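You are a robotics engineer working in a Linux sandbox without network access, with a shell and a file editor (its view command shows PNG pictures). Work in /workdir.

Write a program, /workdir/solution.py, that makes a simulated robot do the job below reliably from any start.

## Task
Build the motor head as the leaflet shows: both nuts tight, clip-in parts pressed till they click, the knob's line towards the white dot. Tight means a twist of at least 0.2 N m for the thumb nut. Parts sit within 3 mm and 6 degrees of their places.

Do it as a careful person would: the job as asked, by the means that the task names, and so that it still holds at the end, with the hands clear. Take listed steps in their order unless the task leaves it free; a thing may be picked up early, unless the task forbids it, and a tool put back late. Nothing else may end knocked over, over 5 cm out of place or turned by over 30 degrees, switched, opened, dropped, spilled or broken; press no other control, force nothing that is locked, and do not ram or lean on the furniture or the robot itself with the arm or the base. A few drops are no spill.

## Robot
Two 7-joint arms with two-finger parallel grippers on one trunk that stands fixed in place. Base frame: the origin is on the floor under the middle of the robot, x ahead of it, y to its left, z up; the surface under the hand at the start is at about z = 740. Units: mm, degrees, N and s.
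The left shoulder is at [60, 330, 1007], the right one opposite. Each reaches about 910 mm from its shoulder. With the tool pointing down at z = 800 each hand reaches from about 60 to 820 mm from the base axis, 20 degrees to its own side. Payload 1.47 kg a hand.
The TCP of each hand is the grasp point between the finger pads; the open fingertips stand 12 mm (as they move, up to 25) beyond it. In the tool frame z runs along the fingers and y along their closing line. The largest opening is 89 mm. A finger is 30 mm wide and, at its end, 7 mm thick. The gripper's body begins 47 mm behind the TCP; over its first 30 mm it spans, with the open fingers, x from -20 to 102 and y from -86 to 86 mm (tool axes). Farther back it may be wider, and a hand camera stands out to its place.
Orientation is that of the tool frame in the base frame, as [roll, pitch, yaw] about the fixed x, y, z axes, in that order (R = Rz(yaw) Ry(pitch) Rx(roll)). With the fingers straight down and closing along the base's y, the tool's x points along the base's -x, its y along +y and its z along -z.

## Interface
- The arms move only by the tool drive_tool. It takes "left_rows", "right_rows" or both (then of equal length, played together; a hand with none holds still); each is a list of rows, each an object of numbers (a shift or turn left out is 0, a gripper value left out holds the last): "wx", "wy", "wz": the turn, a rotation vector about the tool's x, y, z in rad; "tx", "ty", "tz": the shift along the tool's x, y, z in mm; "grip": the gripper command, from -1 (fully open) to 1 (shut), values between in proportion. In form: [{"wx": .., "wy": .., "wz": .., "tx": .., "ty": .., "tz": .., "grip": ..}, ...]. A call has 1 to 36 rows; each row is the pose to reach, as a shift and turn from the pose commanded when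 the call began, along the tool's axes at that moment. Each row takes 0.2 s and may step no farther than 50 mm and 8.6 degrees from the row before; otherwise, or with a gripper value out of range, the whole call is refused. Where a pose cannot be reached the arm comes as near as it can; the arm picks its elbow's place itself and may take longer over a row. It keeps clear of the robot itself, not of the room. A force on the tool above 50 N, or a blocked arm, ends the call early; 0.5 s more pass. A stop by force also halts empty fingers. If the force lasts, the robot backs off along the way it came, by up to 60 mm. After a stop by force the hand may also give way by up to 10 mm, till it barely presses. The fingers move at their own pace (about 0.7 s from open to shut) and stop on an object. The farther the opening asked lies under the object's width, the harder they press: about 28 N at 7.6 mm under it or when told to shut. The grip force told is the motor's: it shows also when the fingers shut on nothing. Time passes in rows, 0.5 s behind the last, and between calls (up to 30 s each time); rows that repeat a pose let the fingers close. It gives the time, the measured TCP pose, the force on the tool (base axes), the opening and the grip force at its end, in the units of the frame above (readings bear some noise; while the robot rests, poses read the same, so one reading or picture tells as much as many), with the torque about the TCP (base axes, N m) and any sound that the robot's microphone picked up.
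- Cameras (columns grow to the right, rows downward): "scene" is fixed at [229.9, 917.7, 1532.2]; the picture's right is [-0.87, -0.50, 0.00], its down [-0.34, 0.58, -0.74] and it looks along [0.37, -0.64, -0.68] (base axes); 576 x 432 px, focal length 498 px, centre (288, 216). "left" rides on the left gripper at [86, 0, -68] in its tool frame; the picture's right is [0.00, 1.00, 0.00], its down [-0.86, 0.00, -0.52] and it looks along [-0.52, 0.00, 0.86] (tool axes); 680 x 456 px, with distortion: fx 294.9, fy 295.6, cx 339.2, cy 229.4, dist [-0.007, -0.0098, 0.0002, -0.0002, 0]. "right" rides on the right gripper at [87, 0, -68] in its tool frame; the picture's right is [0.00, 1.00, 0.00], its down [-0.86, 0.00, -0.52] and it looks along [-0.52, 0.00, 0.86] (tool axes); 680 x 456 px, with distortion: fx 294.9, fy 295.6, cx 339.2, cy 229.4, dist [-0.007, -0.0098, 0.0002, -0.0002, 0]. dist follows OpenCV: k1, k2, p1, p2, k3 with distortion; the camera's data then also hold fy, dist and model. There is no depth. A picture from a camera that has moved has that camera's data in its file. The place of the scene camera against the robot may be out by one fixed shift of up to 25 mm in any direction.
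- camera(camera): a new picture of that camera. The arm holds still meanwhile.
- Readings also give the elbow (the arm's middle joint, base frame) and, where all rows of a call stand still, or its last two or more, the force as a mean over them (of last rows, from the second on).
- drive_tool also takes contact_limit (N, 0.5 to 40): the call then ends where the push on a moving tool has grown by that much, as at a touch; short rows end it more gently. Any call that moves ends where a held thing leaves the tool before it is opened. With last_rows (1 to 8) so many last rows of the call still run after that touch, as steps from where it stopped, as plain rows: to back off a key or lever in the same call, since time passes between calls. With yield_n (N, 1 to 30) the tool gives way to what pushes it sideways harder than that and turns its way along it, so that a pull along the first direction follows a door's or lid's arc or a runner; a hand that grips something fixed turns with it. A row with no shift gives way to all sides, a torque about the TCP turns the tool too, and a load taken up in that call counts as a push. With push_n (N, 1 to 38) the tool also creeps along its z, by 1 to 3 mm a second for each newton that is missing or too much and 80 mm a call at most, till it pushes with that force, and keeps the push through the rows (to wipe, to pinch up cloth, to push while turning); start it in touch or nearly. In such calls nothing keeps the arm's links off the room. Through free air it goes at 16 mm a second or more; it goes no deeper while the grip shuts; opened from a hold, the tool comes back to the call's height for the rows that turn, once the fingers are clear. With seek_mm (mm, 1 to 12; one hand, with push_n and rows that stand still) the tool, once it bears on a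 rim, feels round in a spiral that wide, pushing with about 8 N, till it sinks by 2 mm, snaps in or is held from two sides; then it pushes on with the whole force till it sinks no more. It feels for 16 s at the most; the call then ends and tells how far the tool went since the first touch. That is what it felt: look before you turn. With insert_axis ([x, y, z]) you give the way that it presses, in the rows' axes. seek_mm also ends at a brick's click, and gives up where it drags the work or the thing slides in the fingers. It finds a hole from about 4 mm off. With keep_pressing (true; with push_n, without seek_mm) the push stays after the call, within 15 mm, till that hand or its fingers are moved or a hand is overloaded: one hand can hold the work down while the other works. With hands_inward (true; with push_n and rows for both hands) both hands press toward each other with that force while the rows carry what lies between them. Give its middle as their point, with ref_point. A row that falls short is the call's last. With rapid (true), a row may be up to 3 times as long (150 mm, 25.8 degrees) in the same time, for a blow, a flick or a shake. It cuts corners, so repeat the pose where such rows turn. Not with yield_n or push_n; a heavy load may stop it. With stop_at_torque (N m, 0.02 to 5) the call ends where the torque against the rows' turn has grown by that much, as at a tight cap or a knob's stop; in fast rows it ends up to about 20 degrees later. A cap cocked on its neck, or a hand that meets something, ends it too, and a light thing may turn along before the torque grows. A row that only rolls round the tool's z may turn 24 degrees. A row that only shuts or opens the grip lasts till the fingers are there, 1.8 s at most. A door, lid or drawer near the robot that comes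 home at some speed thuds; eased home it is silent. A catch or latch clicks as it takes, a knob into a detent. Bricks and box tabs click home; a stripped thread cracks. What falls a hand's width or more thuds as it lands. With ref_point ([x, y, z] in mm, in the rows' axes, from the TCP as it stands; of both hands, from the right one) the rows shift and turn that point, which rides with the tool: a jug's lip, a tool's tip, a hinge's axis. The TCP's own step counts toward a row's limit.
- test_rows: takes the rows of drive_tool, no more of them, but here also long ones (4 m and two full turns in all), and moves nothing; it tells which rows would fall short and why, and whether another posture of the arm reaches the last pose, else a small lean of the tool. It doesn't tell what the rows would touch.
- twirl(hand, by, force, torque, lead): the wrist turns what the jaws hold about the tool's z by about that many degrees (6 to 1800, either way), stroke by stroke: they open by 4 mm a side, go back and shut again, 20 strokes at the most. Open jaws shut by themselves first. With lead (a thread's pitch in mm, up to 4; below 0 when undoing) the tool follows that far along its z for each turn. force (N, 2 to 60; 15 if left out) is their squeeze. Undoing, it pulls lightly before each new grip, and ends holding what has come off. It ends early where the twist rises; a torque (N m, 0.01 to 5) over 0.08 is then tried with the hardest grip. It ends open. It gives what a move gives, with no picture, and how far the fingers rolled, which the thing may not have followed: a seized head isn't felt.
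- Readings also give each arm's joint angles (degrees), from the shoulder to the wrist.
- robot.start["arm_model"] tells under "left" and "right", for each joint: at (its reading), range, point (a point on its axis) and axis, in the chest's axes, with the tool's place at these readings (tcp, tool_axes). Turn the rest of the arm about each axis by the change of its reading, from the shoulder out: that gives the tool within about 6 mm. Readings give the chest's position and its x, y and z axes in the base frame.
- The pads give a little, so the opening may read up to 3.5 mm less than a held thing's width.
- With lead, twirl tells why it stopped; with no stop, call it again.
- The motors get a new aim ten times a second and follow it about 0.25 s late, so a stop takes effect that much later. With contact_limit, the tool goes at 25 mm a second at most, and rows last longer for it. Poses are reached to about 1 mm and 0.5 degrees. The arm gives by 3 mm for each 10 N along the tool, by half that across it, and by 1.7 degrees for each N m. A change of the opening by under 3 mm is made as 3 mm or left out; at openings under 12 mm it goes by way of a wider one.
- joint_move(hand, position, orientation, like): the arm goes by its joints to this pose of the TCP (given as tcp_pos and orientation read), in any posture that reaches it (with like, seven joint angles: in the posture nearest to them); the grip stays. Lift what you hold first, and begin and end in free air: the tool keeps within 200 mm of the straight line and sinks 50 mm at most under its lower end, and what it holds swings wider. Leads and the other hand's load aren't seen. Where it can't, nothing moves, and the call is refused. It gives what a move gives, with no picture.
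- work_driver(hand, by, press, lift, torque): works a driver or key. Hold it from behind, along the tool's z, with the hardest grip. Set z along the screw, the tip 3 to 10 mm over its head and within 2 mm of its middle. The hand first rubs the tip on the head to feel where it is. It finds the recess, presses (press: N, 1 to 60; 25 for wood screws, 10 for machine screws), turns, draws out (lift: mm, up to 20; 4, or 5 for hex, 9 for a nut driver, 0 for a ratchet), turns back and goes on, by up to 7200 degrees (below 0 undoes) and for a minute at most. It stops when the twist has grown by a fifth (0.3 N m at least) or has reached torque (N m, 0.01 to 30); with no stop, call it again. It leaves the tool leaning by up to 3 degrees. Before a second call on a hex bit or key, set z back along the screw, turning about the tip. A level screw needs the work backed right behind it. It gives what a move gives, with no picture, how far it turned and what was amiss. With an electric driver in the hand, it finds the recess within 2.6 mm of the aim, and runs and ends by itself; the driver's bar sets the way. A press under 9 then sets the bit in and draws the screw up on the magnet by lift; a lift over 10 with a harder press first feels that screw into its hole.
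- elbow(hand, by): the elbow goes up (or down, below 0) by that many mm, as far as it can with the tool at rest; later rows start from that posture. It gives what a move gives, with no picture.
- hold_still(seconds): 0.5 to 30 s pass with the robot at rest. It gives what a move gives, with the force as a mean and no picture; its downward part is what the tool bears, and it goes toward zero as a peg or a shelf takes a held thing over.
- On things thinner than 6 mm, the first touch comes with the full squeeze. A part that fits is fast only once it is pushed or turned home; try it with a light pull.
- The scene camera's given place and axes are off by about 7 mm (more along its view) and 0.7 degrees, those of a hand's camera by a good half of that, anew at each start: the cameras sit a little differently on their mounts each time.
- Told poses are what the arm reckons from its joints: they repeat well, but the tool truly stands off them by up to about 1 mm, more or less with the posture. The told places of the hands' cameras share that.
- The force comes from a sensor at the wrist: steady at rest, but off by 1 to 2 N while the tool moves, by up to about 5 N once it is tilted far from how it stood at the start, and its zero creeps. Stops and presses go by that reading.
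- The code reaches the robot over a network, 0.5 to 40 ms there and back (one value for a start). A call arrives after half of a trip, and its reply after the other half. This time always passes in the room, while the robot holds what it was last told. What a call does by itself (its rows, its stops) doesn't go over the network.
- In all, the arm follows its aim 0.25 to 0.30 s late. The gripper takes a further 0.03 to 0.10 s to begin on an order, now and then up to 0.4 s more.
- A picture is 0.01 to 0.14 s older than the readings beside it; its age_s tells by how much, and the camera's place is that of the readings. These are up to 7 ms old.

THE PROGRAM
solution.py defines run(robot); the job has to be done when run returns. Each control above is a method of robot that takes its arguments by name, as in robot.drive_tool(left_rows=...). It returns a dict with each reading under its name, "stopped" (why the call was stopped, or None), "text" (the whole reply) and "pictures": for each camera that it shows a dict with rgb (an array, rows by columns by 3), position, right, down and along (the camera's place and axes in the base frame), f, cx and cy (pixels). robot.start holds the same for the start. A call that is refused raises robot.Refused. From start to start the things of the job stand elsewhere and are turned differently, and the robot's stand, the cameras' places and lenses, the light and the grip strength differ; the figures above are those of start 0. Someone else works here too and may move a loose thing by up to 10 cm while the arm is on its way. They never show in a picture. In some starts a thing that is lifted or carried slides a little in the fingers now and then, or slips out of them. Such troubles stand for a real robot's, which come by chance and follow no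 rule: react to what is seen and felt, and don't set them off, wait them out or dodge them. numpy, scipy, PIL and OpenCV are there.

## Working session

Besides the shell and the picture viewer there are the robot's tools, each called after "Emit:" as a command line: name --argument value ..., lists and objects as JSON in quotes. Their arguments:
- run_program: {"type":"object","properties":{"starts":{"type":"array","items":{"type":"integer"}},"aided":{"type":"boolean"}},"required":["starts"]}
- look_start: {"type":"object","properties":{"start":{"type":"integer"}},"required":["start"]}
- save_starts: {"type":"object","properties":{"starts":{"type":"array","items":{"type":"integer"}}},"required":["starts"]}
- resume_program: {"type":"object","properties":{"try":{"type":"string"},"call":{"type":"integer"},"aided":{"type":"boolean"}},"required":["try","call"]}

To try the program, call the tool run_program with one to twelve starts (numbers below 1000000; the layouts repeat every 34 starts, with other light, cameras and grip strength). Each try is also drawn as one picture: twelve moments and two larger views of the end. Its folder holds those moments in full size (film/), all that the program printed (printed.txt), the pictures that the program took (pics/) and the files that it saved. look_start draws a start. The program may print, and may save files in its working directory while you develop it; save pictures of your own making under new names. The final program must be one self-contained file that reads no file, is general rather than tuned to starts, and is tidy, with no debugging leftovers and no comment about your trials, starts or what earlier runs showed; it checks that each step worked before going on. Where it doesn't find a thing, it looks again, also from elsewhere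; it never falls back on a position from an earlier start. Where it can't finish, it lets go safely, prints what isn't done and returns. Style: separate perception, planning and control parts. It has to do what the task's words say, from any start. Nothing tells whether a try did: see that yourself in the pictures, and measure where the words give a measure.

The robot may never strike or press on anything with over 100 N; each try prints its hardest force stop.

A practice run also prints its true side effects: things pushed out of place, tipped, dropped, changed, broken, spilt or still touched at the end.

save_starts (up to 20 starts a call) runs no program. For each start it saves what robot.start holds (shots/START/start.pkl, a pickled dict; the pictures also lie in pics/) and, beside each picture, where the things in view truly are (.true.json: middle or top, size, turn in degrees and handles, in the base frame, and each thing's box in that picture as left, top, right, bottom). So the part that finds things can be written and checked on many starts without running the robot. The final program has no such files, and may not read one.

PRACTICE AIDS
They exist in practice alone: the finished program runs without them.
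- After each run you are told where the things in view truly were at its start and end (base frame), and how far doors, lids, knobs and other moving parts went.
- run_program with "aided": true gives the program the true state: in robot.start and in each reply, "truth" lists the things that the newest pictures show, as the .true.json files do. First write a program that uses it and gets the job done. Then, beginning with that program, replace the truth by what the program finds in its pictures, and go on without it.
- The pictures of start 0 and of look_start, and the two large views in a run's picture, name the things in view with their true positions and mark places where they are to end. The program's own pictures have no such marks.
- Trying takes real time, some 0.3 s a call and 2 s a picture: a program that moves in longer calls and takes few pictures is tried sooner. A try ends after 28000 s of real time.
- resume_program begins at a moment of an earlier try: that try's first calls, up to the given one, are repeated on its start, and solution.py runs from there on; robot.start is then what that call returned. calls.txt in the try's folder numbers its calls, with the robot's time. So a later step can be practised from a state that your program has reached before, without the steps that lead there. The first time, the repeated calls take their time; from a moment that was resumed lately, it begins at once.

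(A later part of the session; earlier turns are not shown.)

```bash
cd /workdir && sed -n 470,790p src/40_planning.py; awk '$1>=515 && $1<=660 {printf "%s %s %s; ", $1,$2,substr($4,1,5)}' runs/036_start71/calls.txt
```

```text
def plan_set_down(world, transfer, grasp, keep_off=()):
    """A roomy place off the deck for a part in a grasp: in a usual way if that can be, else as it was taken; or None.

    Where the fingertips reach the table first, the part is let go a little above it."""
    part, kind, relief = transfer.part, transfer.part.kind, relief_without(world, transfer.part)
    spots = free_spots(world, part, relief, 12, transfer.hand, [*keep_off, *((d.centre, 190) for d in world.of(DECK))])
    usual = [kind.resting(rest) @ symmetry for rest in kind.rests for symmetry in kind.symmetries(24)]
    as_taken = [kind.resting(pose((transfer.take @ inverse(grasp))[:3, :3]))]
    for (ways, fall), spot in itertools.product(((usual, 0), (usual, 6), (as_taken, 0), (as_taken, 12)), spots):
        places = [shift(*spot[:2], fall) @ turn(Z, angle) @ way
                  for way in ways if handy(way @ grasp) for angle in range(0, 360, 30)]
        tools = [place @ grasp for place in places if stands_clear(kind, place, relief, world.table)]
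        tool = easiest(transfer.hand, tools, transfer.grip.openings, relief) if tools else None
        if tool is not None:
            return shift(z=-fall) @ tool @ inverse(grasp)
    return None


def plan_aside(world, part, keep_off=()):
    """A move that puts a part down at a roomy place; None if there is none."""
    for transfer in plan_grasps(world, part):
        place = plan_set_down(world, transfer, inverse(part.pose) @ transfer.take, keep_off)
        if place is not None:
            return replace(transfer, place=place, base=None)
    return None


def plan_toppling(world, part):
    """A move that turns a part more upright, and lets it go a little above the table; None if there is none."""
    relief = relief_without(world, part)
    start = Site(part.kind, part.pose, relief)
    sites = [site for spot in free_spots(world, part, relief, 3) for site in stops(part.kind, spot, relief, world.table, 14)
             if lean(site.pose) < lean(part.pose) - 30]
    costs = [link_costs(start, site).min() for site in sites]
    return link(part, start, sites[np.argmin(costs)]) if np.isfinite(costs).any() else None


def blockers(world, part, base, seat):
    """The moves that put aside the loose things without which a part could be brought to its seat."""
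    ends = np.array([part.centre, (base.pose @ seat)[:3, 3]])
    others = [thing for thing in world.loose() if thing is not part]
    moves = {}
    for thing in sorted(others, key=lambda thing: clearance(ends, [thing], 300).min() - thing.centre[2])[:7]:
        move = plan_aside(world, thing, [(part.centre, 150)])
        moves.update({thing: move} if move else {})
        if move and plan_transfer(world, part, base, seat, moves):
            for earlier in list(moves)[:-1]:
                fewer = {other: move for other, move in moves.items() if other is not earlier}
                moves = fewer if plan_transfer(world, part, base, seat, fewer) else moves
            return list(moves.values())
    return []


@dataclass(eq=False)
class Slide:
    """A shift of a thing over what it lies on, by fingers that come down with some opening and then shut."""
    thing: Thing
    hand: str
    take: np.ndarray
    way: np.ndarray
    opening: int
    force: float  # the most that it may take


def nudging_poses(surface, way, relief):
    """Poses in which the shut fingertips stand just behind a part's surface, with room to push it along a way."""
    tips, ahead = hand_points(0)[0], unit(way)
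    steps = np.linspace(0, 1, 12)[:, None] * way
    for roll, (tilt, bearing) in itertools.product(range(0, 360, 90), [(0, 0), *itertools.product((20, 40), range(0, 360, 30))]):
        tool = turn(turn(Z, bearing)[:3, 0], tilt) @ turn(Z, heading(way) + roll) @ turn(X, 180)
        ends = moved(tool, tips)
        ends = ends[ends[:, 2] < ends[:, 2].min() + np.ptp(surface[:, 2])]
        place = surface.mean(0) - ends.mean(0)
        place += ((surface @ ahead).min() - ((ends + place) @ ahead).max() - 3) * ahead
        tool[:3, 3] = *place[:2], surface[:, 2].min() + 3 - ends[:, 2].min()
        if hand_lift(relief, tool[:3, :3], tool[:3, 3] + steps, (0,), TIGHT).max() < 0:
            yield tool


def plan_nudge(world, part):
    """A push with the shut fingers that slides a part to where there is more room; None if there is none."""
    surface, relief = moved(part.pose, part.kind.shape.points), relief_without(world, part)
    ways = 45 * spins("z", np.radians(np.arange(0, 360, 15.0)))[..., 0]
    swept = surface[::3] + np.linspace(0, 1, 6)[:, None, None, None] * ways[:, None]
    beside = [thing for thing in world.others(part) if moved(thing.pose, thing.kind.shape.hull)[:, 2].max() > part.centre[2]]
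    rooms = clearance(swept, beside, 60).min(2)
    for k in np.argsort(-rooms[-1]):
        if rooms[:, k].min() > min(rooms[0, k], 0) - 1 and world.table.inset(swept[-1, k]).min() > 40:
            tools = list(nudging_poses(surface, ways[k], relief))
            for hand in HANDS if tools else ():
                reaching = np.isfinite(best_postures(hand, shift(*ways[k]) @ np.array(tools), relief)[1])
                take = easiest(hand, np.array(tools)[reaching], (0,), relief)
                if take is not None:
                    return Slide(part, hand, take, ways[k], 0, 5)
    return None


def next_move(world, parts, base, seat):
    """The next move towards having one of some parts in a seat: of that part, or of what is in its way.

    A part that stands askew on something goes by way of the table."""
    parts = sorted(parts, key=lambda part: distance(part.pose, base.pose @ seat))
    righting = (plan_aside(world, part) for part in parts
                if 8 < lean(part.pose) < 60 and part.pose[2, 3] > TABLE_TOP + DECK_FLOOR)
    direct = (plan_transfer(world, part, base, seat) for part in parts)
    toppling = (plan_toppling(world, part) for part in parts if not part.kind.is_resting(part.pose))
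    clearing = (move for part in parts for move in blockers(world, part, base, seat))
    freeing = (plan_aside(world, part, [(part.centre, 40)]) or plan_nudge(world, part) for part in parts)
    return next(filter(None, itertools.chain(righting, direct, toppling, clearing, freeing)), None)


# ---- Making ready ----

VERTICAL_REACH = 690.0  # from the shoulder, with the tool straight down over the cover
LONGEST_DRAG = 42.0     # of the deck, in all
WELL_WALL = Grip(Y, 6, (0, 67.3, 20.5))  # the centre is where the fingertips go


def finished_build(deck):
    """All parts as they will sit on a deck, in the order of the steps."""
    frames, parts = {DECK: deck.pose}, []
    for kind, base_kind, seat in STEPS:
        frames[kind] = frames[base_kind] @ seat
        parts.append(Thing(kind, frames[kind]))
    return parts


def boxed_in(world, deck):
    """The loose parts that couldn't be taken any more when their turn has come, or only just."""
    loose = world.loose()
    for part in loose:
        if apart(part.centre, deck.centre) < 280 and part.kind.shape.radius < 100:
            nearer = Thing(DECK, shift(*4 * unit((part.centre - deck.centre) * (1, 1, 0))) @ deck.pose)
            earlier = itertools.takewhile(lambda thing: thing.kind is not part.kind, finished_build(nearer))
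            if not np.isfinite(Site(part.kind, part.pose, Relief([*world.others(*loose), *earlier], world.table)).costs).any():
                yield part


def dragging_pose(hand, deck, way, relief):
    """The pose in which the fingers hold the wall of the deck's well, about in line with a way; None if there is none."""
    held = shift(*WELL_WALL.centre) @ turn(X, 180) @ shift(z=-fingertip(WELL_WALL.openings[1]))
    tools = [deck.pose @ turn(Z, angle) @ held @ turn(Z, roll) for angle in range(0, 360, 15) for roll in (0, 180)]
    return easiest(hand, [tool for tool in tools if abs(dot(tool[:3, 1], unit(way))) > 0.7], WELL_WALL.openings[1:], relief)


def plan_drag(world, deck, wanted, dragged):
    """The next move towards shifting the deck about some way: the drag, or a move of what is in its way; or None."""
    hand, relief, options = nearest_hand(deck.centre), relief_without(world), []
    for angle in (0, 15, -15, 30, -30, 45, -45):
        length = min(np.linalg.norm(wanted) / np.cos(np.radians(angle)), LONGEST_DRAG)
        way = turn(Z, angle)[:3, :3] @ unit(wanted) * length
        swept = moved(deck.pose, DECK.shape.points[::3]) + np.linspace(0.2, 1.1, 5)[:, None, None] * way
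        hit = [thing for thing in world.others(*world.built()) if clearance(swept, [thing], 5).min() < 3]
        if all(thing in world.loose() for thing in hit) and np.linalg.norm(dragged + way) < LONGEST_DRAG + 1:
            take = dragging_pose(hand, deck, way, relief)
            if take is not None:
                options.append((len(hit) + abs(angle) / 25, Slide(deck, hand, take, way, WELL_WALL.openings[1], 28), hit))
    if not options:
        return None
    _, drag, hit = min(options, key=lambda option: option[0])
    return plan_aside(world, hit[0]) if hit else drag


def next_chore(world, deck, dragged):
    """The next move towards having no part boxed in and all seats within reach; None if there is none to be made."""
    for part in boxed_in(world, deck):
        move = plan_aside(world, part) or plan_drag(world, deck, 18 * unit((deck.centre - part.centre) * (1, 1, 0)), dragged)
        if move:
            return move
    seats = np.array([part.pose[:3, 3] for part in finished_build(deck) if part.kind is not POST])
    farthest = max((SHOULDER[nearest_hand(deck.centre)] - seats) * (1, 1, 0), key=np.linalg.norm)
    excess = np.linalg.norm(farthest) - VERTICAL_REACH
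    return plan_drag(world, deck, excess * unit(farthest), dragged) if excess > 5 else None


# ---- Pressing, looking and getting there ----

def easiest(hand, tools, openings, relief, like=None):
    """Of some poses of the tool the most upright one with room around it and little strain; None if none will do."""
    joints, strains = best_postures(hand, np.array(tools), relief, like=like)
    costs = strains + [(180 - lean(tool)) / 2 for tool in tools] + (0 if like is None else np.abs(joints - like).sum(1) / 60)
    best, least = None, np.inf
    for k in np.argsort(costs):
        if costs[k] >= least:
            break
        tight, roomy = (hand_lift(relief, tools[k][:3, :3], tools[k][:3, 3], openings, m) for m in (TIGHT, ROOMY))
        if tight < 0.5 and costs[k] + 3 * (roomy > 0) < least:
            best, least = tools[k], costs[k] + 3 * (roomy > 0)
    return best


def pressing_pose(hand, point, opening, relief, like):
    """The pose in which the fingertips bear on a point from above; None if there is none."""
    tools = []
    for tilt, angle in itertools.product((0, 15, -15, 30), range(0, 360, 15)):
        edge = shift(15.5 * np.sign(tilt), 0, -fingertip(opening))
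        tools.append(shift(*point) @ turn(Z, angle) @ turn(X, 180) @ turn(Y, tilt) @ edge)
    return easiest(hand, tools, (opening,), relief, like)


def release_gap(relief, tool, grip, kind):
    """How far above its seat a part has to be let go for want of room for the hand; None if it wouldn't have entered."""
    gaps = (hand_lift(relief, tool[:3, :3], tool[:3, 3], grip.openings, margin) + 0.6 * margin for margin in (TIGHT, 1, 0))
    return next((max(gap, 0) for gap in gaps if gap <= kind.entry - 3), None)


def next_offset(kind, misses):
    """Where to feel next for a part's place: near where it was seen, off earlier misses, and towards the deeper ones."""
    spots = ground_grid((-5, -5), (5, 5), 0.25, 0).reshape(-1, 3)
    merit = -dot(spots, spots) / (2 * 1.6 ** 2)
    for offset, height in misses:
        square = ((spots - offset / kind.stride) ** 2).sum(1)
        depth = np.clip(np.median([h for _, h in misses]) - height, -1, 2)
        merit += np.log(1 - 0.97 * np.exp(-square / (2 * 0.75 ** 2))) + 0.7 * depth * np.exp(-square / (2 * 1.5 ** 2))
    return spots[merit.argmax()] * kind.stride


def promising(kind, height, misses):
    """Whether a part that has stopped at a height is likely to have found the mouth of its place."""
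    heights = [h for _, h in misses]
    return height < kind.entry - 1.2 or len(heights) > 1 and height < min(min(heights) + 0.3, max(heights) - 0.8)


CAMERA_IN_TOOL = pose(Rotation.from_matrix([[0, -0.857, -0.516], [1, 0, 0], [0, -0.516, 0.857]]).as_matrix(), (86.5, 0, -68))


def looking_pose(eye, target, bearing):
    """The tool's pose in which its camera looks at a target, with the picture's top towards a bearing."""
    along, top = unit(np.subtract(target, eye, dtype=float)), turn(Z, bearing)[:3, 0]
    down = unit(dot(top, along) * along - top)
    return pose(np.stack([np.cross(down, along), down, along], 1), eye) @ inverse(CAMERA_IN_TOOL)


def viewpoint(hand, point, side, relief, like):
    """A pose at the height of travel whose camera sees a place from about one side; None if there is none."""
    inward, height = unit((SHOULDER[hand] - point) * (1, 1, 0)), relief.level + 125 - TABLE_TOP
    pulls, bearings = np.array(list(itertools.product((0, 60, 130, 220, -80), range(0, 360, 30)))).T
    tools = np.array([looking_pose(point + 110 * turn(Z, side)[:3, 0] + pull * inward + height * Z, point, bearing)
                      for pull, bearing in zip(pulls, bearings)])
    joints, strains = best_postures(hand, tools, relief, like=like)
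    costs = strains + np.abs(joints - like).sum(1) / 60 + np.abs(pulls) / 12
    for k in np.argsort(costs)[:np.isfinite(costs).sum()]:
        if hand_lift(relief, tools[k][:3, :3], tools[k][:3, 3], (OPEN,), 12) < -10:
            return tools[k]
    return None


def parking_pose(hand):
    return shift(270, -620 * SIDE[hand], 1080) @ turn(Z, -55 * SIDE[hand]) @ turn(X, 180)


def ladder(hand, tool, opening, load, relief, like=None):
    """Poses from a tool's pose up to the height of travel, as straight up as the arm can go, and the top's posture.

    The posture is None if the arm can't get there without changing its way of bending."""
    rise = max(relief.level - lowest_point(tool, opening, load), 0)
    inward, rungs, joints = unit((SHOULDER[hand] - tool[:3, 3]) * (1, 1, 0)), [], None
    for height in np.linspace(0, rise, 2 + int(rise / 45)):
        for pull in (0, 8, 16, 30, 50, 80, -20, -50) if height else (0,):
            rung = shift(*(height * Z + pull * inward)) @ tool
            joints = posture_for(hand, rung, relief, like)
            if joints is not None and (like is None or not height or np.abs(joints - like).max() < 60):
                like = joints
                break
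        else:
            rung, joints = shift(z=height) @ tool, None
        rungs.append(rung)
    return rungs, joints


def swing_is_clear(hand, start, goal, points, relief):
    """Whether some points on the tool stay high and go fairly straight in a move by the joints."""
    shares = np.linspace(0, 1, 21)[:, None]
    tools, elbows, wrists = forward(hand, start + shares * (goal - start))
    swept, places = points @ tools[:, :3, :3].transpose(0, 2, 1) + tools[:, None, :3, 3], tools[:, :3, 3]
    chord = places[0] + shares * (places[-1] - places[0])
    lifts = np.array([relief.lift(swept, 20) + 12, forearm_lift(relief, elbows, wrists) + 10,
                      relief.level - 15 - swept[..., 2].min(1)])
    tilts = np.array([180 - lean(tool) for tool in tools])
    return ((lifts.max(1) <= lifts[:, [0, -1]].max(1, initial=0) + 2).all() and tilts.max() < tilts[[0, -1]].max() + 12
            and np.linalg.norm(places - chord, axis=1).max() < 130 and places[:, 2].min() > places[[0, -1], 2].min() - 30)


def vias(hand, start, goal, points, relief):
    """Postures above the way from one posture to another, with the tool as it comes or more upright; and their strains."""
    ends = forward(hand, np.array([start, goal]))[0][:, :3, 3]
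    for share in np.linspace(0, 1, 5):
        like = start + share * (goal - start)
        passing, chord, tools = forward(hand, like)[0], ends[0] + share * (ends[1] - ends[0]), []
        ahead = SHOULDER[hand] * (1, 1, 0) + 480 * unit((chord - SHOULDER[hand]) * (1, 1, 0))
        for righting, place, extra in itertools.product((0, 0.5, 1), (passing[:3, 3], chord, ahead), (8, 70)):
            tool = turn(unit(np.cross(passing[:3, 2], -Z)), righting * (180 - lean(passing))) @ passing
            tool[:3, 3] = *place[:2], chord[2]
            tools.append(shift(z=extra + max(relief.level - moved(tool, points)[:, 2].min(), 0)) @ tool)
        tools = np.array([tool for tool in tools if relief.lift(moved(tool, points), 20) < -20]).reshape(-1, 4, 4)
        yield from (via for via in zip(*best_postures(hand, tools, relief, like=like)) if np.isfinite(via[1]))


def route(hand, start, goal, opening, load, relief):
    """The postures of the shortest safe way by the joints from one posture to another; None if there is none."""
    points = np.vstack([hand_points(opening)[0][::8], hand_points(opening)[1][::4], load])
    if swing_is_clear(hand, start, goal, points, relief):
        return goal[None]
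    nodes, strains = map(np.array, zip((start, 0), (goal, 0), *vias(hand, start, goal, points, relief)))
    gaps = np.linalg.norm(nodes[:, None] - nodes, axis=2)
    queue, reached = [(0.0, 0.0, [0])], set()
    while queue:
        _, length, path = heapq.heappop(queue)
        if path[-1] in reached or len(path) > 1 and not swing_is_clear(hand, *nodes[path[-2:]], points, relief):
            continue
        if path[-1] == 1:
            return nodes[path[1:]]
        reached.add(path[-1])
        for k in set(range(len(nodes))) - reached:
            longer = length + gaps[path[-1], k] + 3 * strains[k] + 30
            heapq.heappush(queue, (longer + gaps[k, 1], longer, path + [k]))
    return None
515 1178.2 drive; 516 1179.7 drive; 517 1181.9 drive; 518 1184.3 drive; 519 1186.4 drive; 520 1188.8 drive; 521 1190.0 drive; 522 1191.7 drive; 523 1193.8 drive; 524 1195.3 drive; 525 1196.8 joint; 526 1203.4 drive; 527 1206.2 drive; 528 1207.6 drive; 529 1209.1 drive; 530 1211.1 drive; 531 1213.2 drive; 532 1215.4 drive; 533 1216.3 drive; 534 1217.8 drive; 535 1219.1 drive; 536 1220.9 drive; 537 1223.0 drive; 538 1225.2 drive; 539 1227.1 drive; 540 1228.9 drive; 541 1232.1 drive; 542 1233.6 drive; 543 1235.7 drive; 544 1238.2 drive; 545 1243.2 joint; 546 1243.2 camer; 547 1247.5 drive; 548 1247.5 camer; 549 1249.2 drive; 550 1250.1 drive; 551 1252.5 drive; 552 1254.0 drive; 553 1255.4 drive; 554 1256.9 drive; 555 1259.1 drive; 556 1260.3 drive; 557 1261.6 drive; 558 1264.0 joint; 559 1265.8 joint; 560 1267.2 drive; 561 1270.6 joint; 562 1270.6 camer; 563 1275.3 joint; 564 1275.3 camer; 565 1277.3 joint; 566 1277.3 camer; 567 1284.1 drive; 568 1287.4 joint; 569 1288.7 drive; 570 1291.7 joint; 571 1294.2 joint; 572 1294.2 camer; 573 1299.2 drive; 574 1299.2 camer; 575 1300.7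 drive; 576 1301.7 drive; 577 1304.0 drive; 578 1305.6 drive; 579 1307.3 drive; 580 1308.9 drive; 581 1311.4 drive; 582 1314.4 joint; 583 1314.4 camer; 584 1316.8 drive; 585 1320.0 joint; 586 1326.8 drive; 587 1330.1 drive; 588 1332.4 drive; 589 1333.6 drive; 590 1335.3 drive; 591 1337.5 drive; 592 1338.9 drive; 593 1341.3 joint; 594 1341.3 camer; 595 1343.7 joint; 596 1343.7 camer; 597 1345.3 joint; 598 1345.3 camer; 599 1352.5 joint; 600 1352.5 camer; 601 1356.8 drive; 602 1356.8 camer; 603 1358.3 drive; 604 1359.2 drive; 605 1361.6 drive; 606 1363.2 drive; 607 1364.3 drive; 608 1365.9 drive; 609 1368.3 drive; 610 1371.3 joint; 611 1371.3 camer; 612 1377.8 drive; 613 1377.8 camer; 614 1379.5 drive; 615 1381.2 drive; 616 1386.6 drive; 617 1387.7 drive; 618 1389.5 drive; 619 1391.5 drive; 620 1393.1 drive; 621 1394.6 joint; 622 1399.0 drive; 623 1403.8 drive; 624 1405.3 drive; 625 1407.0 drive; 626 1409.8 drive; 627 1412.6 joint; 628 1412.7 camer; 629 1417.3 drive; 630 1417.3 camer; 631 1418.8 drive; 632 1419.8 drive; 633 1422.2 drive; 634 1423.7 drive; 635 1425.6 drive; 636 1426.6 drive; 637 1427.5 drive; 638 1428.9 drive; 639 1431.2 drive; 640 1434.2 joint; 641 1436.8 joint; 642 1439.3 joint; 643 1439.3 camer; 644 1442.9 joint; 645 1442.9 camer; 646 1444.6 joint; 647 1444.6 camer; 648 1452.8 drive; 649 1455.8 joint; 650 1458.1 drive; 651 1461.6 joint; 652 1461.6 camer; 653 1463.6 joint; 654 1463.6 camer; 655 1466.8 joint; 656 1466.8 camer; 657 1468.7 joint; 658 1468.7 camer; 659 1470.0 joint; 660 1470.0 camer; 
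```

```bash
cd /workdir && cp solution.py final_036.py && cat > solution.py <<'E'
import numpy as np
def show(tag,r):
    print(tag, r.get('time'), r['left_tcp_pos'], r['left_orientation'], 'w', r['left_grip_width'], 'gf', r['left_grip_force'], 'F', r['left_ft_force'], r.get('stopped'), [l for l in r['text'].split('\n') if not l.startswith(('left','right','chest','time'))][:3])
def run(robot):
    show('start',robot.start)
    for c in ('left','scene'): show(c,robot.camera(camera=c))
E
```

```text
(no output)
```

Emit:
resume_program --try "036_start71" --call 639

```text
start 71: the program crashed; ended at 1431 s after 1 calls; force stops 0; side effects: mh foam0 is still touched; picture: runs/037_start71/film.png
truly, at the start (base frame, mm): head deck middle [645.0, 216.0, 818.0], turned 91.0 degrees; motor gasket middle [732.0, -265.0, 745.0], turned -180.0 degrees; built motor middle [697.0, -102.0, 796.0], turned -83.0 degrees; motor mount middle [595.0, -243.0, 747.0], turned 145.0 degrees; exhaust filter middle [603.0, -366.0, 770.0], turned -120.0 degrees; head cover middle [706.0, 575.0, 814.0], turned 97.0 degrees; air filter pad middle [425.0, 421.0, 747.0], turned 79.0 degrees; silencer block middle [448.0, -265.0, 773.0], turned 96.0 degrees; silencer block middle [482.0, -167.0, 773.0], turned 124.0 degrees; cord post middle [394.0, 232.0, 749.0], turned 65.0 degrees; cord post middle [480.0, 385.0, 749.0], turned 87.0 degrees; speed board middle [537.0, -58.0, 748.0], turned 41.0 degrees; round capacitor middle [472.0, 30.0, 751.0], turned -47.0 degrees; square relay middle [481.0, 250.0, 751.0], turned -100.0 degrees; thumb nut middle [526.0, 517.0, 749.0], turned -30.0 degrees; thumb nut middle [549.0, -174.0, 749.0], turned -5.0 degrees
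truly, at the end (base frame, mm): head deck middle [645.0, 216.0, 818.0], turned 91.0 degrees; motor gasket middle [732.0, -265.0, 745.0], turned -180.0 degrees; built motor middle [697.0, -102.0, 796.0], turned -83.0 degrees; motor mount middle [595.0, -243.0, 747.0], turned 145.0 degrees; exhaust filter middle [603.0, -366.0, 770.0], turned -120.0 degrees; head cover middle [706.0, 575.0, 814.0], turned 97.0 degrees; air filter pad middle [425.0, 421.0, 747.0], turned 79.0 degrees; silencer block middle [449.0, -264.0, 904.0], turned 95.0 degrees; silencer block middle [647.0, 130.0, 781.0], turned 91.0 degrees; cord post middle [648.0, 72.0, 765.0], turned -134.0 degrees; cord post middle [641.0, 360.0, 765.0], turned 106.0 degrees; speed board middle [731.0, 218.0, 776.0], turned 91.0 degrees; round capacitor middle [708.0, 156.0, 771.0], turned -22.0 degrees; square relay middle [705.0, 280.0, 763.0], turned -179.0 degrees; thumb nut middle [526.0, 517.0, 749.0], turned -30.0 degrees; thumb nut middle [549.0, -174.0, 749.0], turned -5.0 degrees
start 1431.2 [445.6, -264.7, 949.1] [179.9, 15.0, -174.9] w 17.3 gf 4.8 F [-1.2, 1.2, 0.1] None []
Traceback (most recent call last):
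  File "solution.py", line 6, in run
    for c in ('left','scene'): show(c,robot.camera(camera=c))
                               ~~~~^^^^^^^^^^^^^^^^^^^^^^^^^^
  File "solution.py", line 3, in show
    print(tag, r.get('time'), r['left_tcp_pos'], r['left_orientation'], 'w', r['left_grip_width'], 'gf', r['left_grip_force'], 'F', r['left_ft_force'], r.get('stopped'), [l for l in r['text'].split('\n') if not l.startswith(('left','right','chest','time'))][:3])
                              ~^^^^^^^^^^^^^^^^
KeyError: 'left_tcp_pos'
```

```bash
cd /workdir && grep -h -B3 -A2 "left the tool" runs/03[345]*/log.txt | grep -B3 -A2 "left the tool" | cut -c1-260 | head -90; cat > solution.py <<'E'
import numpy as np
def show(tag,r):
    print(tag, r.get('time'), r['left_tcp_pos'], 'w', r['left_grip_width'], 'gf', r['left_grip_force'], 'F', r['left_ft_force'], r.get('stopped'), [l[:150] for l in r['text'].split('\n') if not l.startswith(('left','right','chest','time'))][:3])
def run(robot):
    show('start',robot.start)
    def grip(w): show('grip%d'%w,robot.drive_tool(left_rows=[{'grip':1-2*w/88.8}]*2))
    def up(d,n):
        u=np.array([-np.sin(np.radians(15)),0,-np.cos(np.radians(15))])
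        from scipy.spatial.transform import Rotation
        u=Rotation.from_euler('xyz',robot.start['left_orientation'],degrees=True).as_matrix()[2]
        show('up%d'%d,robot.drive_tool(left_rows=[dict(zip(('tx','ty','tz'),map(float,u*d*min(k+1,n)/n))) for k in range(n+1)]))
    grip(16)
    show('still',robot.hold_still(seconds=.5))
    up(20,4)
    robot.camera(camera='left')
    show('still',robot.hold_still(seconds=.5))
    show('still',robot.hold_still(seconds=.5))
    up(-15,4)
    for w in (32,16,32,16,32,14,32,14,32,12,32): grip(w); show(' still',robot.hold_still(seconds=.5))
    up(100,10)
    for w in (16,32,16,32,14,32,36,50,42.5): grip(w); show(' still',robot.hold_still(seconds=.5))
E
```

```text
  #252 596s r drive 5r tx=2.00 tz=3.46 contact_limit=5 p[511.2  39.2 765.2] F[ 0.1 -1.4  1.2] w78.0  
  #253 598s r drive 2r grip=1.00  p[511.3  39.2 765.4] F[ 0.2 -1.8  1.2] w68.0  
  #254 599s r drive 5r tx=-10.00 tz=-17.32  p[510.8  39.3 785.4] F[ 0.  -1.6  0.6] w68.0  
  #255 601s r drive 9r tx=-81.17 ty=0.14 tz=-138.82  p[510.6  38.7 872.8] F[ 0.  -1.8  1.2] w1.2 STOP stopped in row 5 (right hand): the held thing left the tool; the commanded pose is now the measured one
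SETBACK the speed board has shifted in the fingers call 255
 DIFF speed board [517.  21. 748.] in deck [ 169.6 -102.3  -20. ] yaw 145.0 tilt 90.0 model off [-18.6  24.8 107.4]
--
 hold silencer change 0.07 s0.54 q4.1 dw0.0
 HELD silencer true-model in tool [0.4 0.  0.6] tilt 0/0 yaw -94.0/86.6
 HELD silencer true-model in tool [-82.7   4.8 141.9] tilt 27/0 yaw 86.0/86.6
  #557 1182s l drive 28r tx=-64.59 ty=0.60 tz=112.82 contact_limit=6 p[634.2 276.6 880.9] F[-0.1  0.4  1.2] w50.8 STOP stopped in row 21 (left hand): the held thing left the tool; the commanded pose is now the measured one
  #558 1183s l drive 2r grip=-0.25  p[634.3 276.6 881.2] F[0.1 0.4 0.5] w56.0  
SETBACK the silencer slipped out of the fingers call 558
--
 hold silencer change 0.45 s0.80 q3.6 dw-0.4
 HELD silencer true-model in tool [ 1.   0.4 -0.3] tilt 180/0 yaw 87.0/-93.3
 HELD silencer true-model in tool [ 44.1   0.7 163.2] tilt 71/0 yaw 86.0/-93.3
  #703 1503s l drive 28r tx=33.77 ty=-0.19 tz=125.54 contact_limit=6 p[634.3 283.2 887.4] F[0.4 1.2 2.7] w50.8 STOP stopped in row 24 (left hand): the held thing left the tool; the commanded pose is now the measured one
  #704 1504s l drive 2r grip=-0.26  p[634.3 283.2 887.4] F[0.3 0.8 1.1] w56.0  
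SETBACK the silencer slipped out of the fingers call 704
--
  #742 1586s l drive 2r tx=-0.56 ty=0.12 tz=-0.15  p[477.1 537.4 837.3] F[0.5 0.7 0.6] w66.4  
  #743 1588s l drive 9r tx=-9.32 tz=34.77 contact_limit=5 p[477.4 538.2 801.6] F[0.6 1.  0.7] w66.4  
  #744 1590s l drive 5r tx=-1.04 tz=3.86 contact_limit=5 p[477.2 537.4 797.2] F[0.4 0.9 0.7] w66.4  
  #745 1592s l drive 2r grip=-0.13  p[477.3 537.8 797.2] F[0.5 0.6 0.6] w50.4 STOP stopped in row 2 (left hand): the held thing left the tool; the commanded pose is now the measured one
  #746 1593s l drive 5r tx=5.18 tz=-19.32  p[477.1 537.9 817.1] F[0.5 0.9 0.6] w50.4  
  #747 1596s l drive 9r tx=41.68 ty=-0.03 tz=-155.13  p[476.6 538.6 978.1] F[0.5 0.9 0.9] w50.4  
--
  #936 2012s l drive 2r tx=0.06 ty=0.04 tz=0.06 wx=0.00 wz=-0.00  p[514.7 416.6 840.6] F[0.5 1.  0.1] w66.4  
  #937 2014s l drive 9r tx=-27.26 tz=27.26 contact_limit=5 p[514.9 416.5 802.3] F[0.6 1.1 0. ] w66.4  
  #938 2016s l drive 5r tx=-2.83 tz=2.83 contact_limit=5 p[515.6 417.3 797.9] F[ 0.7  1.1 -0.1] w66.4  
  #939 2018s l drive 2r grip=-0.13  p[514.6 416.8 797.6] F[ 0.9  1.1 -0.1] w51.2 STOP stopped in row 2 (left hand): the held thing left the tool; the commanded pose is now the measured one
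  #940 2020s l drive 5r tx=14.14 tz=-14.14  p[514.4 416.9 817.6] F[ 0.6  1.2 -0.2] w51.2  
  #941 2022s l drive 9r tx=113.56 ty=-0.73 tz=-113.51  p[513.  416.  978.4] F[ 0.6  1.  -0.2] w51.2  
--
  #401 849s l drive 4r tx=-3.88 ty=0.05 tz=-14.49  p[593.8 204.  981.3] F[ 0.2 -0.3 -0.1] w22.1  
  #402 852s l joint dq3 p[ 540.   344.6 1041.2] F[-0.2 -0.1 -0.5] w22.1  
  #403 854s l joint dq3 p[473.5 484.8 960.5] F[ 0.1 -0.6 -0.9] w22.1  
  #404 857s l drive 32r tx=-145.10 tz=38.88 contact_limit=6 p[474.  484.5 897.3] F[0.3 0.  0. ] w0.0 STOP stopped in row 14 (left hand): the held thing left the tool; the commanded pose is now the measured one
  #405 858s l drive 2r grip=0.39  p[474.1 484.6 897.4] F[0.3 0.1 0.2] w26.7  heard: thud
SETBACK the relay slipped out of the fingers call 405
--
  #207 489s l drive 2r grip=1.00  p[495.1 331.3 773. ] F[ 0.1 -0.8  0.3] w68.0  
  #208 490s l drive 5r tz=-20.00  p[494.9 330.9 792.8] F[ 0.2 -0.8 -0.3] w68.0  
  #209 493s l drive 9r tx=0.36 ty=-0.03 tz=-161.19  p[494.8 331.3 954.7] F[ 0.2 -0.7 -0.3] w68.0  
  #210 496s l joint dq15 p[530.9 197.4 954.7] F[ 0.2 -1.3 -0.1] w0.0 STOP heard: thud | stopped (left hand): the held thing left the tool; the commanded pose is now the measured one
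  #211 497s l drive 2r grip=-0.64  p[531.7 199.6 955.1] F[ 0.1 -0.8  0.2] w73.2  
SETBACK the speed board slipped out of the fingers call 211
--
  #1316 2954s l drive 5r tx=-2.62 ty=-0.22 tz=-19.83  p[552.2 220.9 929.4] F[ 0.4 -1.4 -0.1] w26.0  
  #1317 2955s l drive 3r tx=-4.85 ty=-0.75 tz=-35.02  p[552.3 221.  964.2] F[ 0.4 -1.5  0. ] w26.0  
  #1318 2957s l joint dq2 p[589.6 455.9 957.9] F[ 0.5 -1.4  0. ] w26.0  
  #1319 2964s l drive 33r tx=74.50 tz=129.04 contact_limit=6 p[589.3 455.2 817.9] F[ 0.2 -1.5  0. ] w0.0 STOP stopped in row 31 (left hand): the held thing left the tool; the commanded pose is now the measured one
  #1320 2965s l drive 2r grip=0.30  p[589.3 455.2 818. ] F[ 0.3 -1.5  0.2] w30.8  
SETBACK the rocker slipped out of the fingers call 1320
--
 HELD air filter pad true-model in tool [-0.5 -0.  -0.4] tilt 0/0 yaw -150.0/-146.4
  #1770 4117s l drive 2r tx=0.04 ty=-0.10 tz=5.00  p[615.  183.5 950.2] F[1.3 0.2 0.5] w36.8  
  #1771 4119s l drive 6r tz=14.00 contact_limit=3.5 p[615. 184. 936.] F[1.4 0.3 0.5] w36.8  
  #1772 4123s l drive 14r tz=14.46 contact_limit=4.0 p[614.8 183.5 921.4] F[1.3 0.4 0.6] w36.4 STOP stopped in row 14 (left hand): the held thing left the tool; the commanded pose is now the measured one
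  #1773 4124s l drive 2r grip=0.06  p[614.8 183.5 921.4] F[1.3 0.3 0.5] w42.4  
SETBACK the air filter pad slipped out of the fingers call 1773
--
  #156 355s l drive 9r tx=-31.20 ty=-0.17 tz=17.96 contact_limit=5 p[478.1 247.2 768.2] F[1.8 0.4 0.2] w78.0  
  #157 357s l drive 5r tx=-3.46 tz=2.00 contact_limit=5 p[477.8 247.2 763.9] F[1.8 0.6 0.2] w78.0  
  #158 358s l drive 2r grip=1.00  p[477.7 247.2 764.1] F[2.  0.5 0.4] w67.9  
  #159 359s l drive 5r tx=17.32 tz=-10.00  p[477.5 247.2 784.4] F[1.6 0.4 0.2] w20.6 STOP stopped in row 5 (left hand): the held thing left the tool; the commanded pose is now the measured one
SETBACK the speed board has shifted in the fingers call 159
 DIFF speed board [484. 236. 748.] in deck [-142. -128.  -20.] yaw -58.0 tilt 90.0 model off [ 0.2 -0.  20.3]
--
  #358 763s l drive 5r tx=-1.04 tz=3.86 contact_limit=5 p[573.3 313.2 786. ] F[-0.4 -0.4  0.3] w31.5  
  #359 764s l drive 2r grip=1.00  p[573.3 313.2 786.2] F[-0.3 -0.2  0.6] w22.0  
  #360 766s l drive 5r tx=5.18 tz=-19.32  p[572.9 313.4 806.6] F[-0.2 -0.3 -0.1] w22.0  
  #361 768s l drive 9r tx=41.71 ty=0.19 tz=-155.20  p[572.1 313.5 967.4] F[-0.4 -0.4  0. ] w0.0 STOP heard: thud | stopped in row 9 (left hand): the held thing left the tool; the commanded pose is now the measured one
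  #362 770s l drive 2r grip=0.39  p[572.2 313.5 967.4] F[-0.4 -0.3  0.2] w26.9  
SETBACK the relay slipped out of the fingers call 362
--
  #553 1165s l drive 2r tx=1.24 ty=0.85 tz=-0.45  p[ 484.4 -315.6  810.6] F[-0.4 -0.6 -0.5] w52.0  
  #554 1167s l drive 9r tx=-18.00 tz=31.18 contact_limit=5 p[ 484.4 -315.5  774.6] F[ 0.1 -0.3 -0.1] w52.0  
  #555 1169s l drive 5r tx=-2.00 tz=3.46 contact_limit=5 p[ 484.6 -315.6  770.7] F[ 0.  -0.6 -0.4] w52.0  
  #556 1171s l drive 2r grip=0.07  p[ 484.6 -315.5  771. ] F[-0.1 -0.5 -0.4] w42.4 STOP stopped in row 2 (left hand): the held thing left the tool; the commanded pose is now the measured one
  #557 1172s l drive 5r tx=10.00 tz=-17.32  p[ 484.5 -315.8  790.7] F[ 0.  -0.3 -0.4] w42.4  
  #558 1175s l drive 9r tx=81.21 tz=-139.65  p[ 485.  -316.8  952.1] F[ 0.  -0.3 -0.3] w42.4  
--
 hold air filter pad change 0.10 s0.65 q6.0 dw0.0
  #929 2269s l drive 2r tx=0.23 ty=-0.48 tz=5.00  p[637.5 146.  950.9] F[-0.3 -0.3  0.1] w36.8  
  #930 2271s l drive 6r tz=14.00 contact_limit=3.5 p[637.9 146.1 936.3] F[-0.4 -0.5  0.6] w36.8  
  #931 2275s l drive 14r tz=14.86 contact_limit=4.0 p[638.  146.5 921.2] F[-0.2  0.   0.8] w35.6 STOP stopped in row 14 (left hand): the held thing left the tool; the commanded pose is now the measured one
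  #932 2276s l drive 2r grip=0.06  p[638.  146.5 921.1] F[-0.1 -0.2  0.5] w41.6  
SETBACK the air filter pad slipped out of the fingers call 932
```

Emit:
resume_program --try "036_start71" --call 634

```text
start 71: the program ran to its end; ended at 1481 s after 48 calls; force stops 0; side effects: none; picture: runs/038_start71/film.png
truly, at the start (base frame, mm): head deck middle [645.0, 216.0, 818.0], turned 91.0 degrees; motor gasket middle [732.0, -265.0, 745.0], turned -180.0 degrees; built motor middle [697.0, -102.0, 796.0], turned -83.0 degrees; motor mount middle [595.0, -243.0, 747.0], turned 145.0 degrees; exhaust filter middle [603.0, -366.0, 770.0], turned -120.0 degrees; head cover middle [706.0, 575.0, 814.0], turned 97.0 degrees; air filter pad middle [425.0, 421.0, 747.0], turned 79.0 degrees; silencer block middle [448.0, -265.0, 773.0], turned 96.0 degrees; silencer block middle [482.0, -167.0, 773.0], turned 124.0 degrees; cord post middle [394.0, 232.0, 749.0], turned 65.0 degrees; cord post middle [480.0, 385.0, 749.0], turned 87.0 degrees; speed board middle [537.0, -58.0, 748.0], turned 41.0 degrees; round capacitor middle [472.0, 30.0, 751.0], turned -47.0 degrees; square relay middle [481.0, 250.0, 751.0], turned -100.0 degrees; thumb nut middle [526.0, 517.0, 749.0], turned -30.0 degrees; thumb nut middle [549.0, -174.0, 749.0], turned -5.0 degrees
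truly, at the end (base frame, mm): head deck middle [645.0, 216.0, 818.0], turned 91.0 degrees; motor gasket middle [732.0, -265.0, 745.0], turned -180.0 degrees; built motor middle [697.0, -102.0, 796.0], turned -83.0 degrees; motor mount middle [595.0, -243.0, 747.0], turned 145.0 degrees; exhaust filter middle [603.0, -366.0, 770.0], turned -120.0 degrees; head cover middle [706.0, 575.0, 814.0], turned 97.0 degrees; air filter pad middle [425.0, 421.0, 747.0], turned 79.0 degrees; silencer block middle [450.0, -266.0, 773.0], turned 95.0 degrees; silencer block middle [647.0, 130.0, 781.0], turned 91.0 degrees; cord post middle [648.0, 72.0, 765.0], turned -134.0 degrees; cord post middle [641.0, 360.0, 765.0], turned 106.0 degrees; speed board middle [731.0, 218.0, 776.0], turned 91.0 degrees; round capacitor middle [708.0, 156.0, 771.0], turned -22.0 degrees; square relay middle [705.0, 280.0, 763.0], turned -179.0 degrees; thumb nut middle [526.0, 517.0, 749.0], turned -30.0 degrees; thumb nut middle [549.0, -174.0, 749.0], turned -5.0 degrees
]
 still 1443.5 [445.2, -265.7, 821.7] w 32.5 gf 0.0 F [-1.1, 1.2, 0.2] None []
grip14 1445.6 [445.1, -266.0, 822.2] w 16.3 gf 7.0 F [-1.2, 1.4, 2.7] None []
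 still 1446.6 [445.1, -266.0, 822.2] w 16.3 gf 6.8 F [-1.2, 1.1, 2.7] None []
grip32 1447.8 [445.1, -266.0, 821.2] w 31.9 gf 0.1 F [-1.1, 1.2, 0.2] None []
 still 1448.8 [445.1, -266.0, 821.2] w 31.9 gf 0.0 F [-1.0, 1.2, 0.3] None []
grip14 1450.5 [445.0, -266.1, 821.6] w 16.0 gf 7.1 F [-1.0, 1.1, 0.5] None []
 still 1451.5 [445.0, -266.2, 821.6] w 16.0 gf 7.4 F [-1.1, 1.2, 0.4] None []
grip32 1452.6 [445.0, -266.2, 821.7] w 31.5 gf 0.0 F [-1.1, 1.1, 0.4] None []
 still 1453.6 [445.0, -266.2, 821.6] w 31.5 gf 0.1 F [-1.2, 1.1, 0.3] None []
grip12 1455.3 [445.1, -266.3, 822.1] w 15.2 gf 10.1 F [-3.0, 0.7, 2.8] None []
 still 1456.3 [445.3, -266.2, 822.0] w 15.2 gf 10.1 F [-2.9, 0.4, 2.9] None []
grip32 1457.5 [445.0, -265.2, 821.3] w 31.5 gf 0.0 F [-1.0, 1.1, 0.0] None []
 still 1458.5 [445.0, -265.3, 821.4] w 31.5 gf 0.0 F [-1.0, 1.0, 0.0] None []
up100 1461.3 [445.0, -265.2, 921.9] w 31.5 gf 0.0 F [-1.2, 1.1, 0.0] None []
grip16 1462.4 [445.0, -265.2, 921.8] w 15.6 gf 0.1 F [-1.2, 1.2, 0.0] None []
 still 1463.4 [445.0, -265.2, 921.8] w 15.6 gf 0.2 F [-1.2, 1.2, 0.1] None []
grip32 1464.6 [445.0, -265.2, 921.8] w 31.5 gf 0.1 F [-1.2, 1.1, 0.2] None []
 still 1465.6 [445.0, -265.2, 921.8] w 31.5 gf 0.2 F [-1.2, 1.1, 0.0] None []
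grip16 1466.7 [445.0, -265.2, 921.8] w 15.6 gf 0.1 F [-1.2, 1.1, 0.1] None []
 still 1467.8 [445.0, -265.2, 921.8] w 15.6 gf 0.0 F [-1.3, 1.1, 0.1] None []
grip32 1468.9 [445.0, -265.2, 921.8] w 31.5 gf 0.0 F [-1.2, 1.2, 0.1] None []
 still 1469.9 [445.0, -265.2, 921.8] w 31.5 gf 0.1 F [-1.3, 1.1, 0.1] None []
grip14 1471.1 [445.0, -265.2, 921.8] w 13.7 gf 0.1 F [-1.3, 1.1, 0.1] None []
 still 1472.1 [445.0, -265.2, 921.8] w 13.7 gf 0.1 F [-1.2, 1.1, 0.2] None []
grip32 1473.2 [445.0, -265.2, 921.8] w 31.5 gf 0.0 F [-1.2, 1.1, 0.0] None []
 still 1474.2 [445.0, -265.2, 921.8] w 31.5 gf 0.0 F [-1.3, 1.1, -0.1] None []
grip36 1475.4 [445.0, -265.2, 921.8] w 35.5 gf 0.0 F [-1.3, 1.1, 0.1] None []
 still 1476.4 [445.0, -265.2, 921.8] w 35.5 gf 0.1 F [-1.3, 1.1, 0.2] None []
grip50 1477.6 [445.0, -265.2, 921.8] w 49.6 gf 0.0 F [-1.2, 1.0, 0.1] None []
 still 1478.6 [445.0, -265.2, 921.8] w 49.6 gf 0.0 F [-1.2, 1.0, 0.0] None []
grip42 1479.7 [445.0, -265.2, 921.8] w 42.8 gf 0.0 F [-1.2, 1.0, 0.1] None []
 still 1480.7 [445.0, -265.2, 921.8] w 42.8 gf 0.0 F [-1.3, 1.1, 0.1] None []
```

```bash
cd /workdir && cp final_036.py solution.py; head -18 runs/038_start71/printed.txt | cut -c1-330; grep -h -A3 -E "grip=0.64" runs/03[2345]*/log.txt | grep -E "grip=0.64" -A1 | cut -c1-200 | head -70
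```

```text
start 1423.7 [444.5, -265.5, 816.6] w 31.9 gf 0.1 F [-0.9, 1.0, 0.2] None []
grip16 1425.6 [445.1, -266.1, 816.6] w 13.1 gf 27.3 F [-0.9, 1.1, 0.2] None []
still 1426.6 [445.2, -266.1, 816.6] w 17.3 gf 4.6 F [-1.1, 1.0, 0.3] None []
up20 1428.5 [445.5, -265.7, 836.5] w 17.3 gf 4.7 F [-1.0, 0.9, 0.1] None []
still 1429.5 [445.6, -265.7, 836.5] w 17.3 gf 4.5 F [-1.1, 1.1, 0.1] None []
still 1430.5 [445.6, -265.7, 836.5] w 17.3 gf 4.9 F [-1.0, 1.0, 0.2] None []
up-15 1432.1 [445.4, -265.8, 821.7] w 17.3 gf 4.3 F [-0.9, 1.1, 0.1] None []
grip32 1433.2 [445.4, -265.9, 821.7] w 31.9 gf 0.0 F [-0.9, 1.1, 0.3] None []
 still 1434.2 [445.3, -265.9, 821.7] w 31.9 gf 0.1 F [-0.9, 1.1, 0.3] None []
grip16 1435.4 [445.4, -265.9, 822.0] w 17.7 gf 3.4 F [-0.9, 1.1, 0.9] None []
 still 1436.4 [445.4, -265.9, 822.0] w 17.7 gf 4.0 F [-0.9, 1.1, 1.1] None []
grip32 1437.6 [445.3, -265.7, 821.6] w 32.5 gf 0.1 F [-0.9, 1.1, 0.4] None []
 still 1438.6 [445.3, -265.7, 821.6] w 32.5 gf 0.2 F [-0.9, 1.0, 0.3] None []
grip16 1440.3 [445.2, -265.8, 822.1] w 13.1 gf 27.3 F [-1.1, 1.3, 0.5] None []
 still 1441.3 [445.3, -265.9, 822.2] w 16.7 gf 9.9 F [-0.9, 1.3, 0.8] None []
grip32 1442.5 [445.2, -265.7, 821.7] w 32.5 gf 0.0 F [-1.1, 1.1, 0.3] None []
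 still 1443.5 [445.2, -265.7, 821.7] w 32.5 gf 0.0 F [-1.1, 1.2, 0.2] None []
grip14 1445.6 [445.1, -266.0, 822.2] w 16.3 gf 7.0 F [-1.2, 1.4, 2.7] None []
  #202 452s l drive 2r grip=0.64  p[ 496.  -177.5  818.3] F[0.5 0.1 0.7] w18.0  
  #203 454s l drive 5r tz=-20.00  p[ 496.4 -177.   838.5] F[0.7 0.  0. ] w18.0  
--
  #429 918s l drive 2r grip=0.64  p[494.5 714.  822.8] F[-0.1  0.4  0.8] w18.0  
  #430 919s l drive 5r tx=5.18 tz=-19.32  p[494.6 713.6 842. ] F[-0.2  0.5  0. ] w18.0  
--
  #461 980s r drive 2r grip=0.64  p[ 526.1 -268.9  816.3] F[-0.1  0.8  0. ] w18.0  
  #462 982s r drive 5r tx=-5.18 tz=-19.32  p[ 526.2 -268.6  836.5] F[-0.2  1.  -0.4] w18.0  
--
  #338 722s l drive 2r grip=0.64  p[513.8 -46.3 822.2] F[ 0.7 -0.9  1.8] w18.1  
  #339 724s l drive 5r tx=5.18 tz=-19.32  p[513.1 -46.  841.8] F[ 0.7 -0.6  0.5] w18.1  
--
  #369 784s l drive 2r grip=0.64  p[ 513.9 -169.6  816.8] F[ 0.4 -0.8  1.9] w17.6  
  #370 786s l drive 5r tx=-5.18 tz=-19.32  p[ 513.5 -169.7  836.5] F[ 0.7 -0.7  1.1] w17.6  
--
  #361 719s l drive 2r grip=0.64  p[ 409.2 -193.9  822.4] F[ 0.4 -1.   0.7] w18.0  
  #362 721s l drive 5r tx=5.18 tz=-19.32  p[ 409.9 -194.   842.6] F[ 0.5 -0.5 -0.1] w18.0  
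--
  #393 781s r drive 2r grip=0.64  p[ 490.8 -223.1  815.2] F[-0.2 -0.3  1.1] w18.0  
  #394 783s r drive 5r tx=-10.00 tz=-17.32  p[ 490.4 -222.7  835.1] F[-0.5 -0.2  0. ] w18.0  
--
  #393 860s l drive 2r grip=0.64  p[409.3   9.  816.4] F[ 0.3 -0.2  0.4] w18.1  
  #394 862s l drive 5r tx=-5.18 tz=-19.32  p[409.    9.2 836.6] F[ 0.3  0.1 -0.7] w18.1  
--
  #425 927s r drive 2r grip=0.64  p[ 551.7 -119.8  817. ] F[0.  0.  1.6] w17.6  
  #426 928s r drive 5r tx=-5.18 tz=-19.32  p[ 552.1 -119.9  836.6] F[ 0.3 -0.2  0.5] w17.6  
--
  #32 79s l drive 2r grip=0.64  p[602.7 258.7 933.2] F[-0.1 -0.4  0.1] w15.7  
  #33 86s l drive 33r tx=0.60 ty=-0.21 tz=147.52 contact_limit=6 p[602.  258.5 785.1] F[ 0.  -0.3  0. ] w15.7  
--
  #37 91s l drive 2r grip=0.64  p[592.6 260.7 786.3] F[ 0.1 -0.3 -0.1] w15.9  
  #38 93s l drive 6r tx=0.04 ty=0.22 tz=-25.00  p[590.5 260.5 810.4] F[-0.1 -0.4  0.1] w15.9  
--
  #415 898s l drive 2r grip=0.64  p[ 536.  -153.7  822.1] F[ 0.4 -0.6  0.9] w17.6  
  #416 899s l drive 5r tx=5.18 tz=-19.32  p[ 535.5 -153.2  842.5] F[ 0.4 -0.3  0.7] w17.6  
--
  #439 947s r drive 2r grip=0.64  p[ 531.6 -150.2  785.9] F[0.7 0.3 0.5] w17.6  
  #440 948s r drive 5r tx=-10.00 tz=-17.32  p[ 531.4 -150.1  805.9] F[ 0.4  0.2 -0.4] w17.6  
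--
  #462 996s l drive 2r grip=0.64  p[543.5  70.9 822. ] F[ 0.6 -0.3  1.2] w17.6  
  #463 998s l drive 5r tx=5.18 tz=-19.32  p[543.3  70.9 841.8] F[ 0.6 -0.1  0.6] w17.6  
--
  #495 1061s r drive 2r grip=0.64  p[ 712.4 -308.4  814.6] F[0.2 0.  0.1] w18.1  
  #496 1062s r drive 5r tx=10.00 tz=-17.32  p[ 711.9 -308.4  834.8] F[ 0.2 -0.1 -0.6] w18.1  
--
  #490 992s l drive 2r grip=0.64  p[ 546.1 -133.5  817. ] F[-0.6  0.  -0.1] w18.0  
  #491 994s l drive 5r tx=-5.18 tz=-19.32  p[ 546.1 -133.4  836.4] F[-0.3  0.3 -0.4] w18.0  
--
  #524 1064s r drive 2r grip=0.64  p[ 745.6 -234.6  817.3] F[ 0.4 -0.8  0.7] w17.6  
  #525 1065s r drive 5r tx=-5.18 tz=-19.32  p[ 745.9 -234.8  836.7] F[ 0.5 -1.  -0.1] w17.6  
--
  #35 80s l drive 2r grip=0.64  p[717.8 114.5 932.9] F[ 0.3 -0.3  0.3] w16.0  
  #36 87s l drive 33r tx=-10.16 ty=13.36 tz=147.45 contact_limit=6 p[734.  109.6 785.4] F[ 0.2 -0.7  0.6] w16.0  
--
  #40 94s l drive 2r grip=0.64  p[693.9 127.7 785.4] F[ 0.2 -0.6  0.2] w16.0  
  #41 96s l drive 6r tx=-0.13 ty=0.09 tz=-25.00  p[693.5 126.7 810.2] F[-0.1 -0.3 -0.5] w16.0  
--
  #370 763s r drive 2r grip=0.64  p[ 579.6 -341.6  818.1] F[-0.3 -0.3  1.5] w17.6  
  #371 765s r drive 5r tz=-20.00  p[ 578.9 -341.6  837.8] F[-0.7 -0.4  0.1] w17.6  
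--
  #405 833s l drive 2r grip=0.64  p[ 487.4 -333.9  815. ] F[ 0.6 -1.  -0.5] w17.6  
  #406 834s l drive 5r tx=10.00 tz=-17.32  p[ 487.9 -334.4  834.7] F[ 0.5 -1.1  0. ] w17.6  
--
  #425 876s l drive 2r grip=0.64  p[539.7 638.9 818.5] F[ 0.4 -1.1  0.1] w17.6  
  #426 877s l drive 5r tz=-20.00  p[539.9 638.9 838.3] F[ 0.1 -1.2 -0.3] w17.6  
--
  #414 920s l drive 2r grip=0.64  p[ 481.4 -167.7  817.9] F[ 0.8  0.4 -0.3] w18.1  
  #415 922s l drive 5r tz=-20.00  p[ 481.7 -167.6  837.7] F[ 1.   0.2 -0.7] w18.1  
--
  #447 984s l drive 2r grip=0.64  p[ 444.6 -265.5  817.2] F[1.  0.  0.5] w18.1  
```

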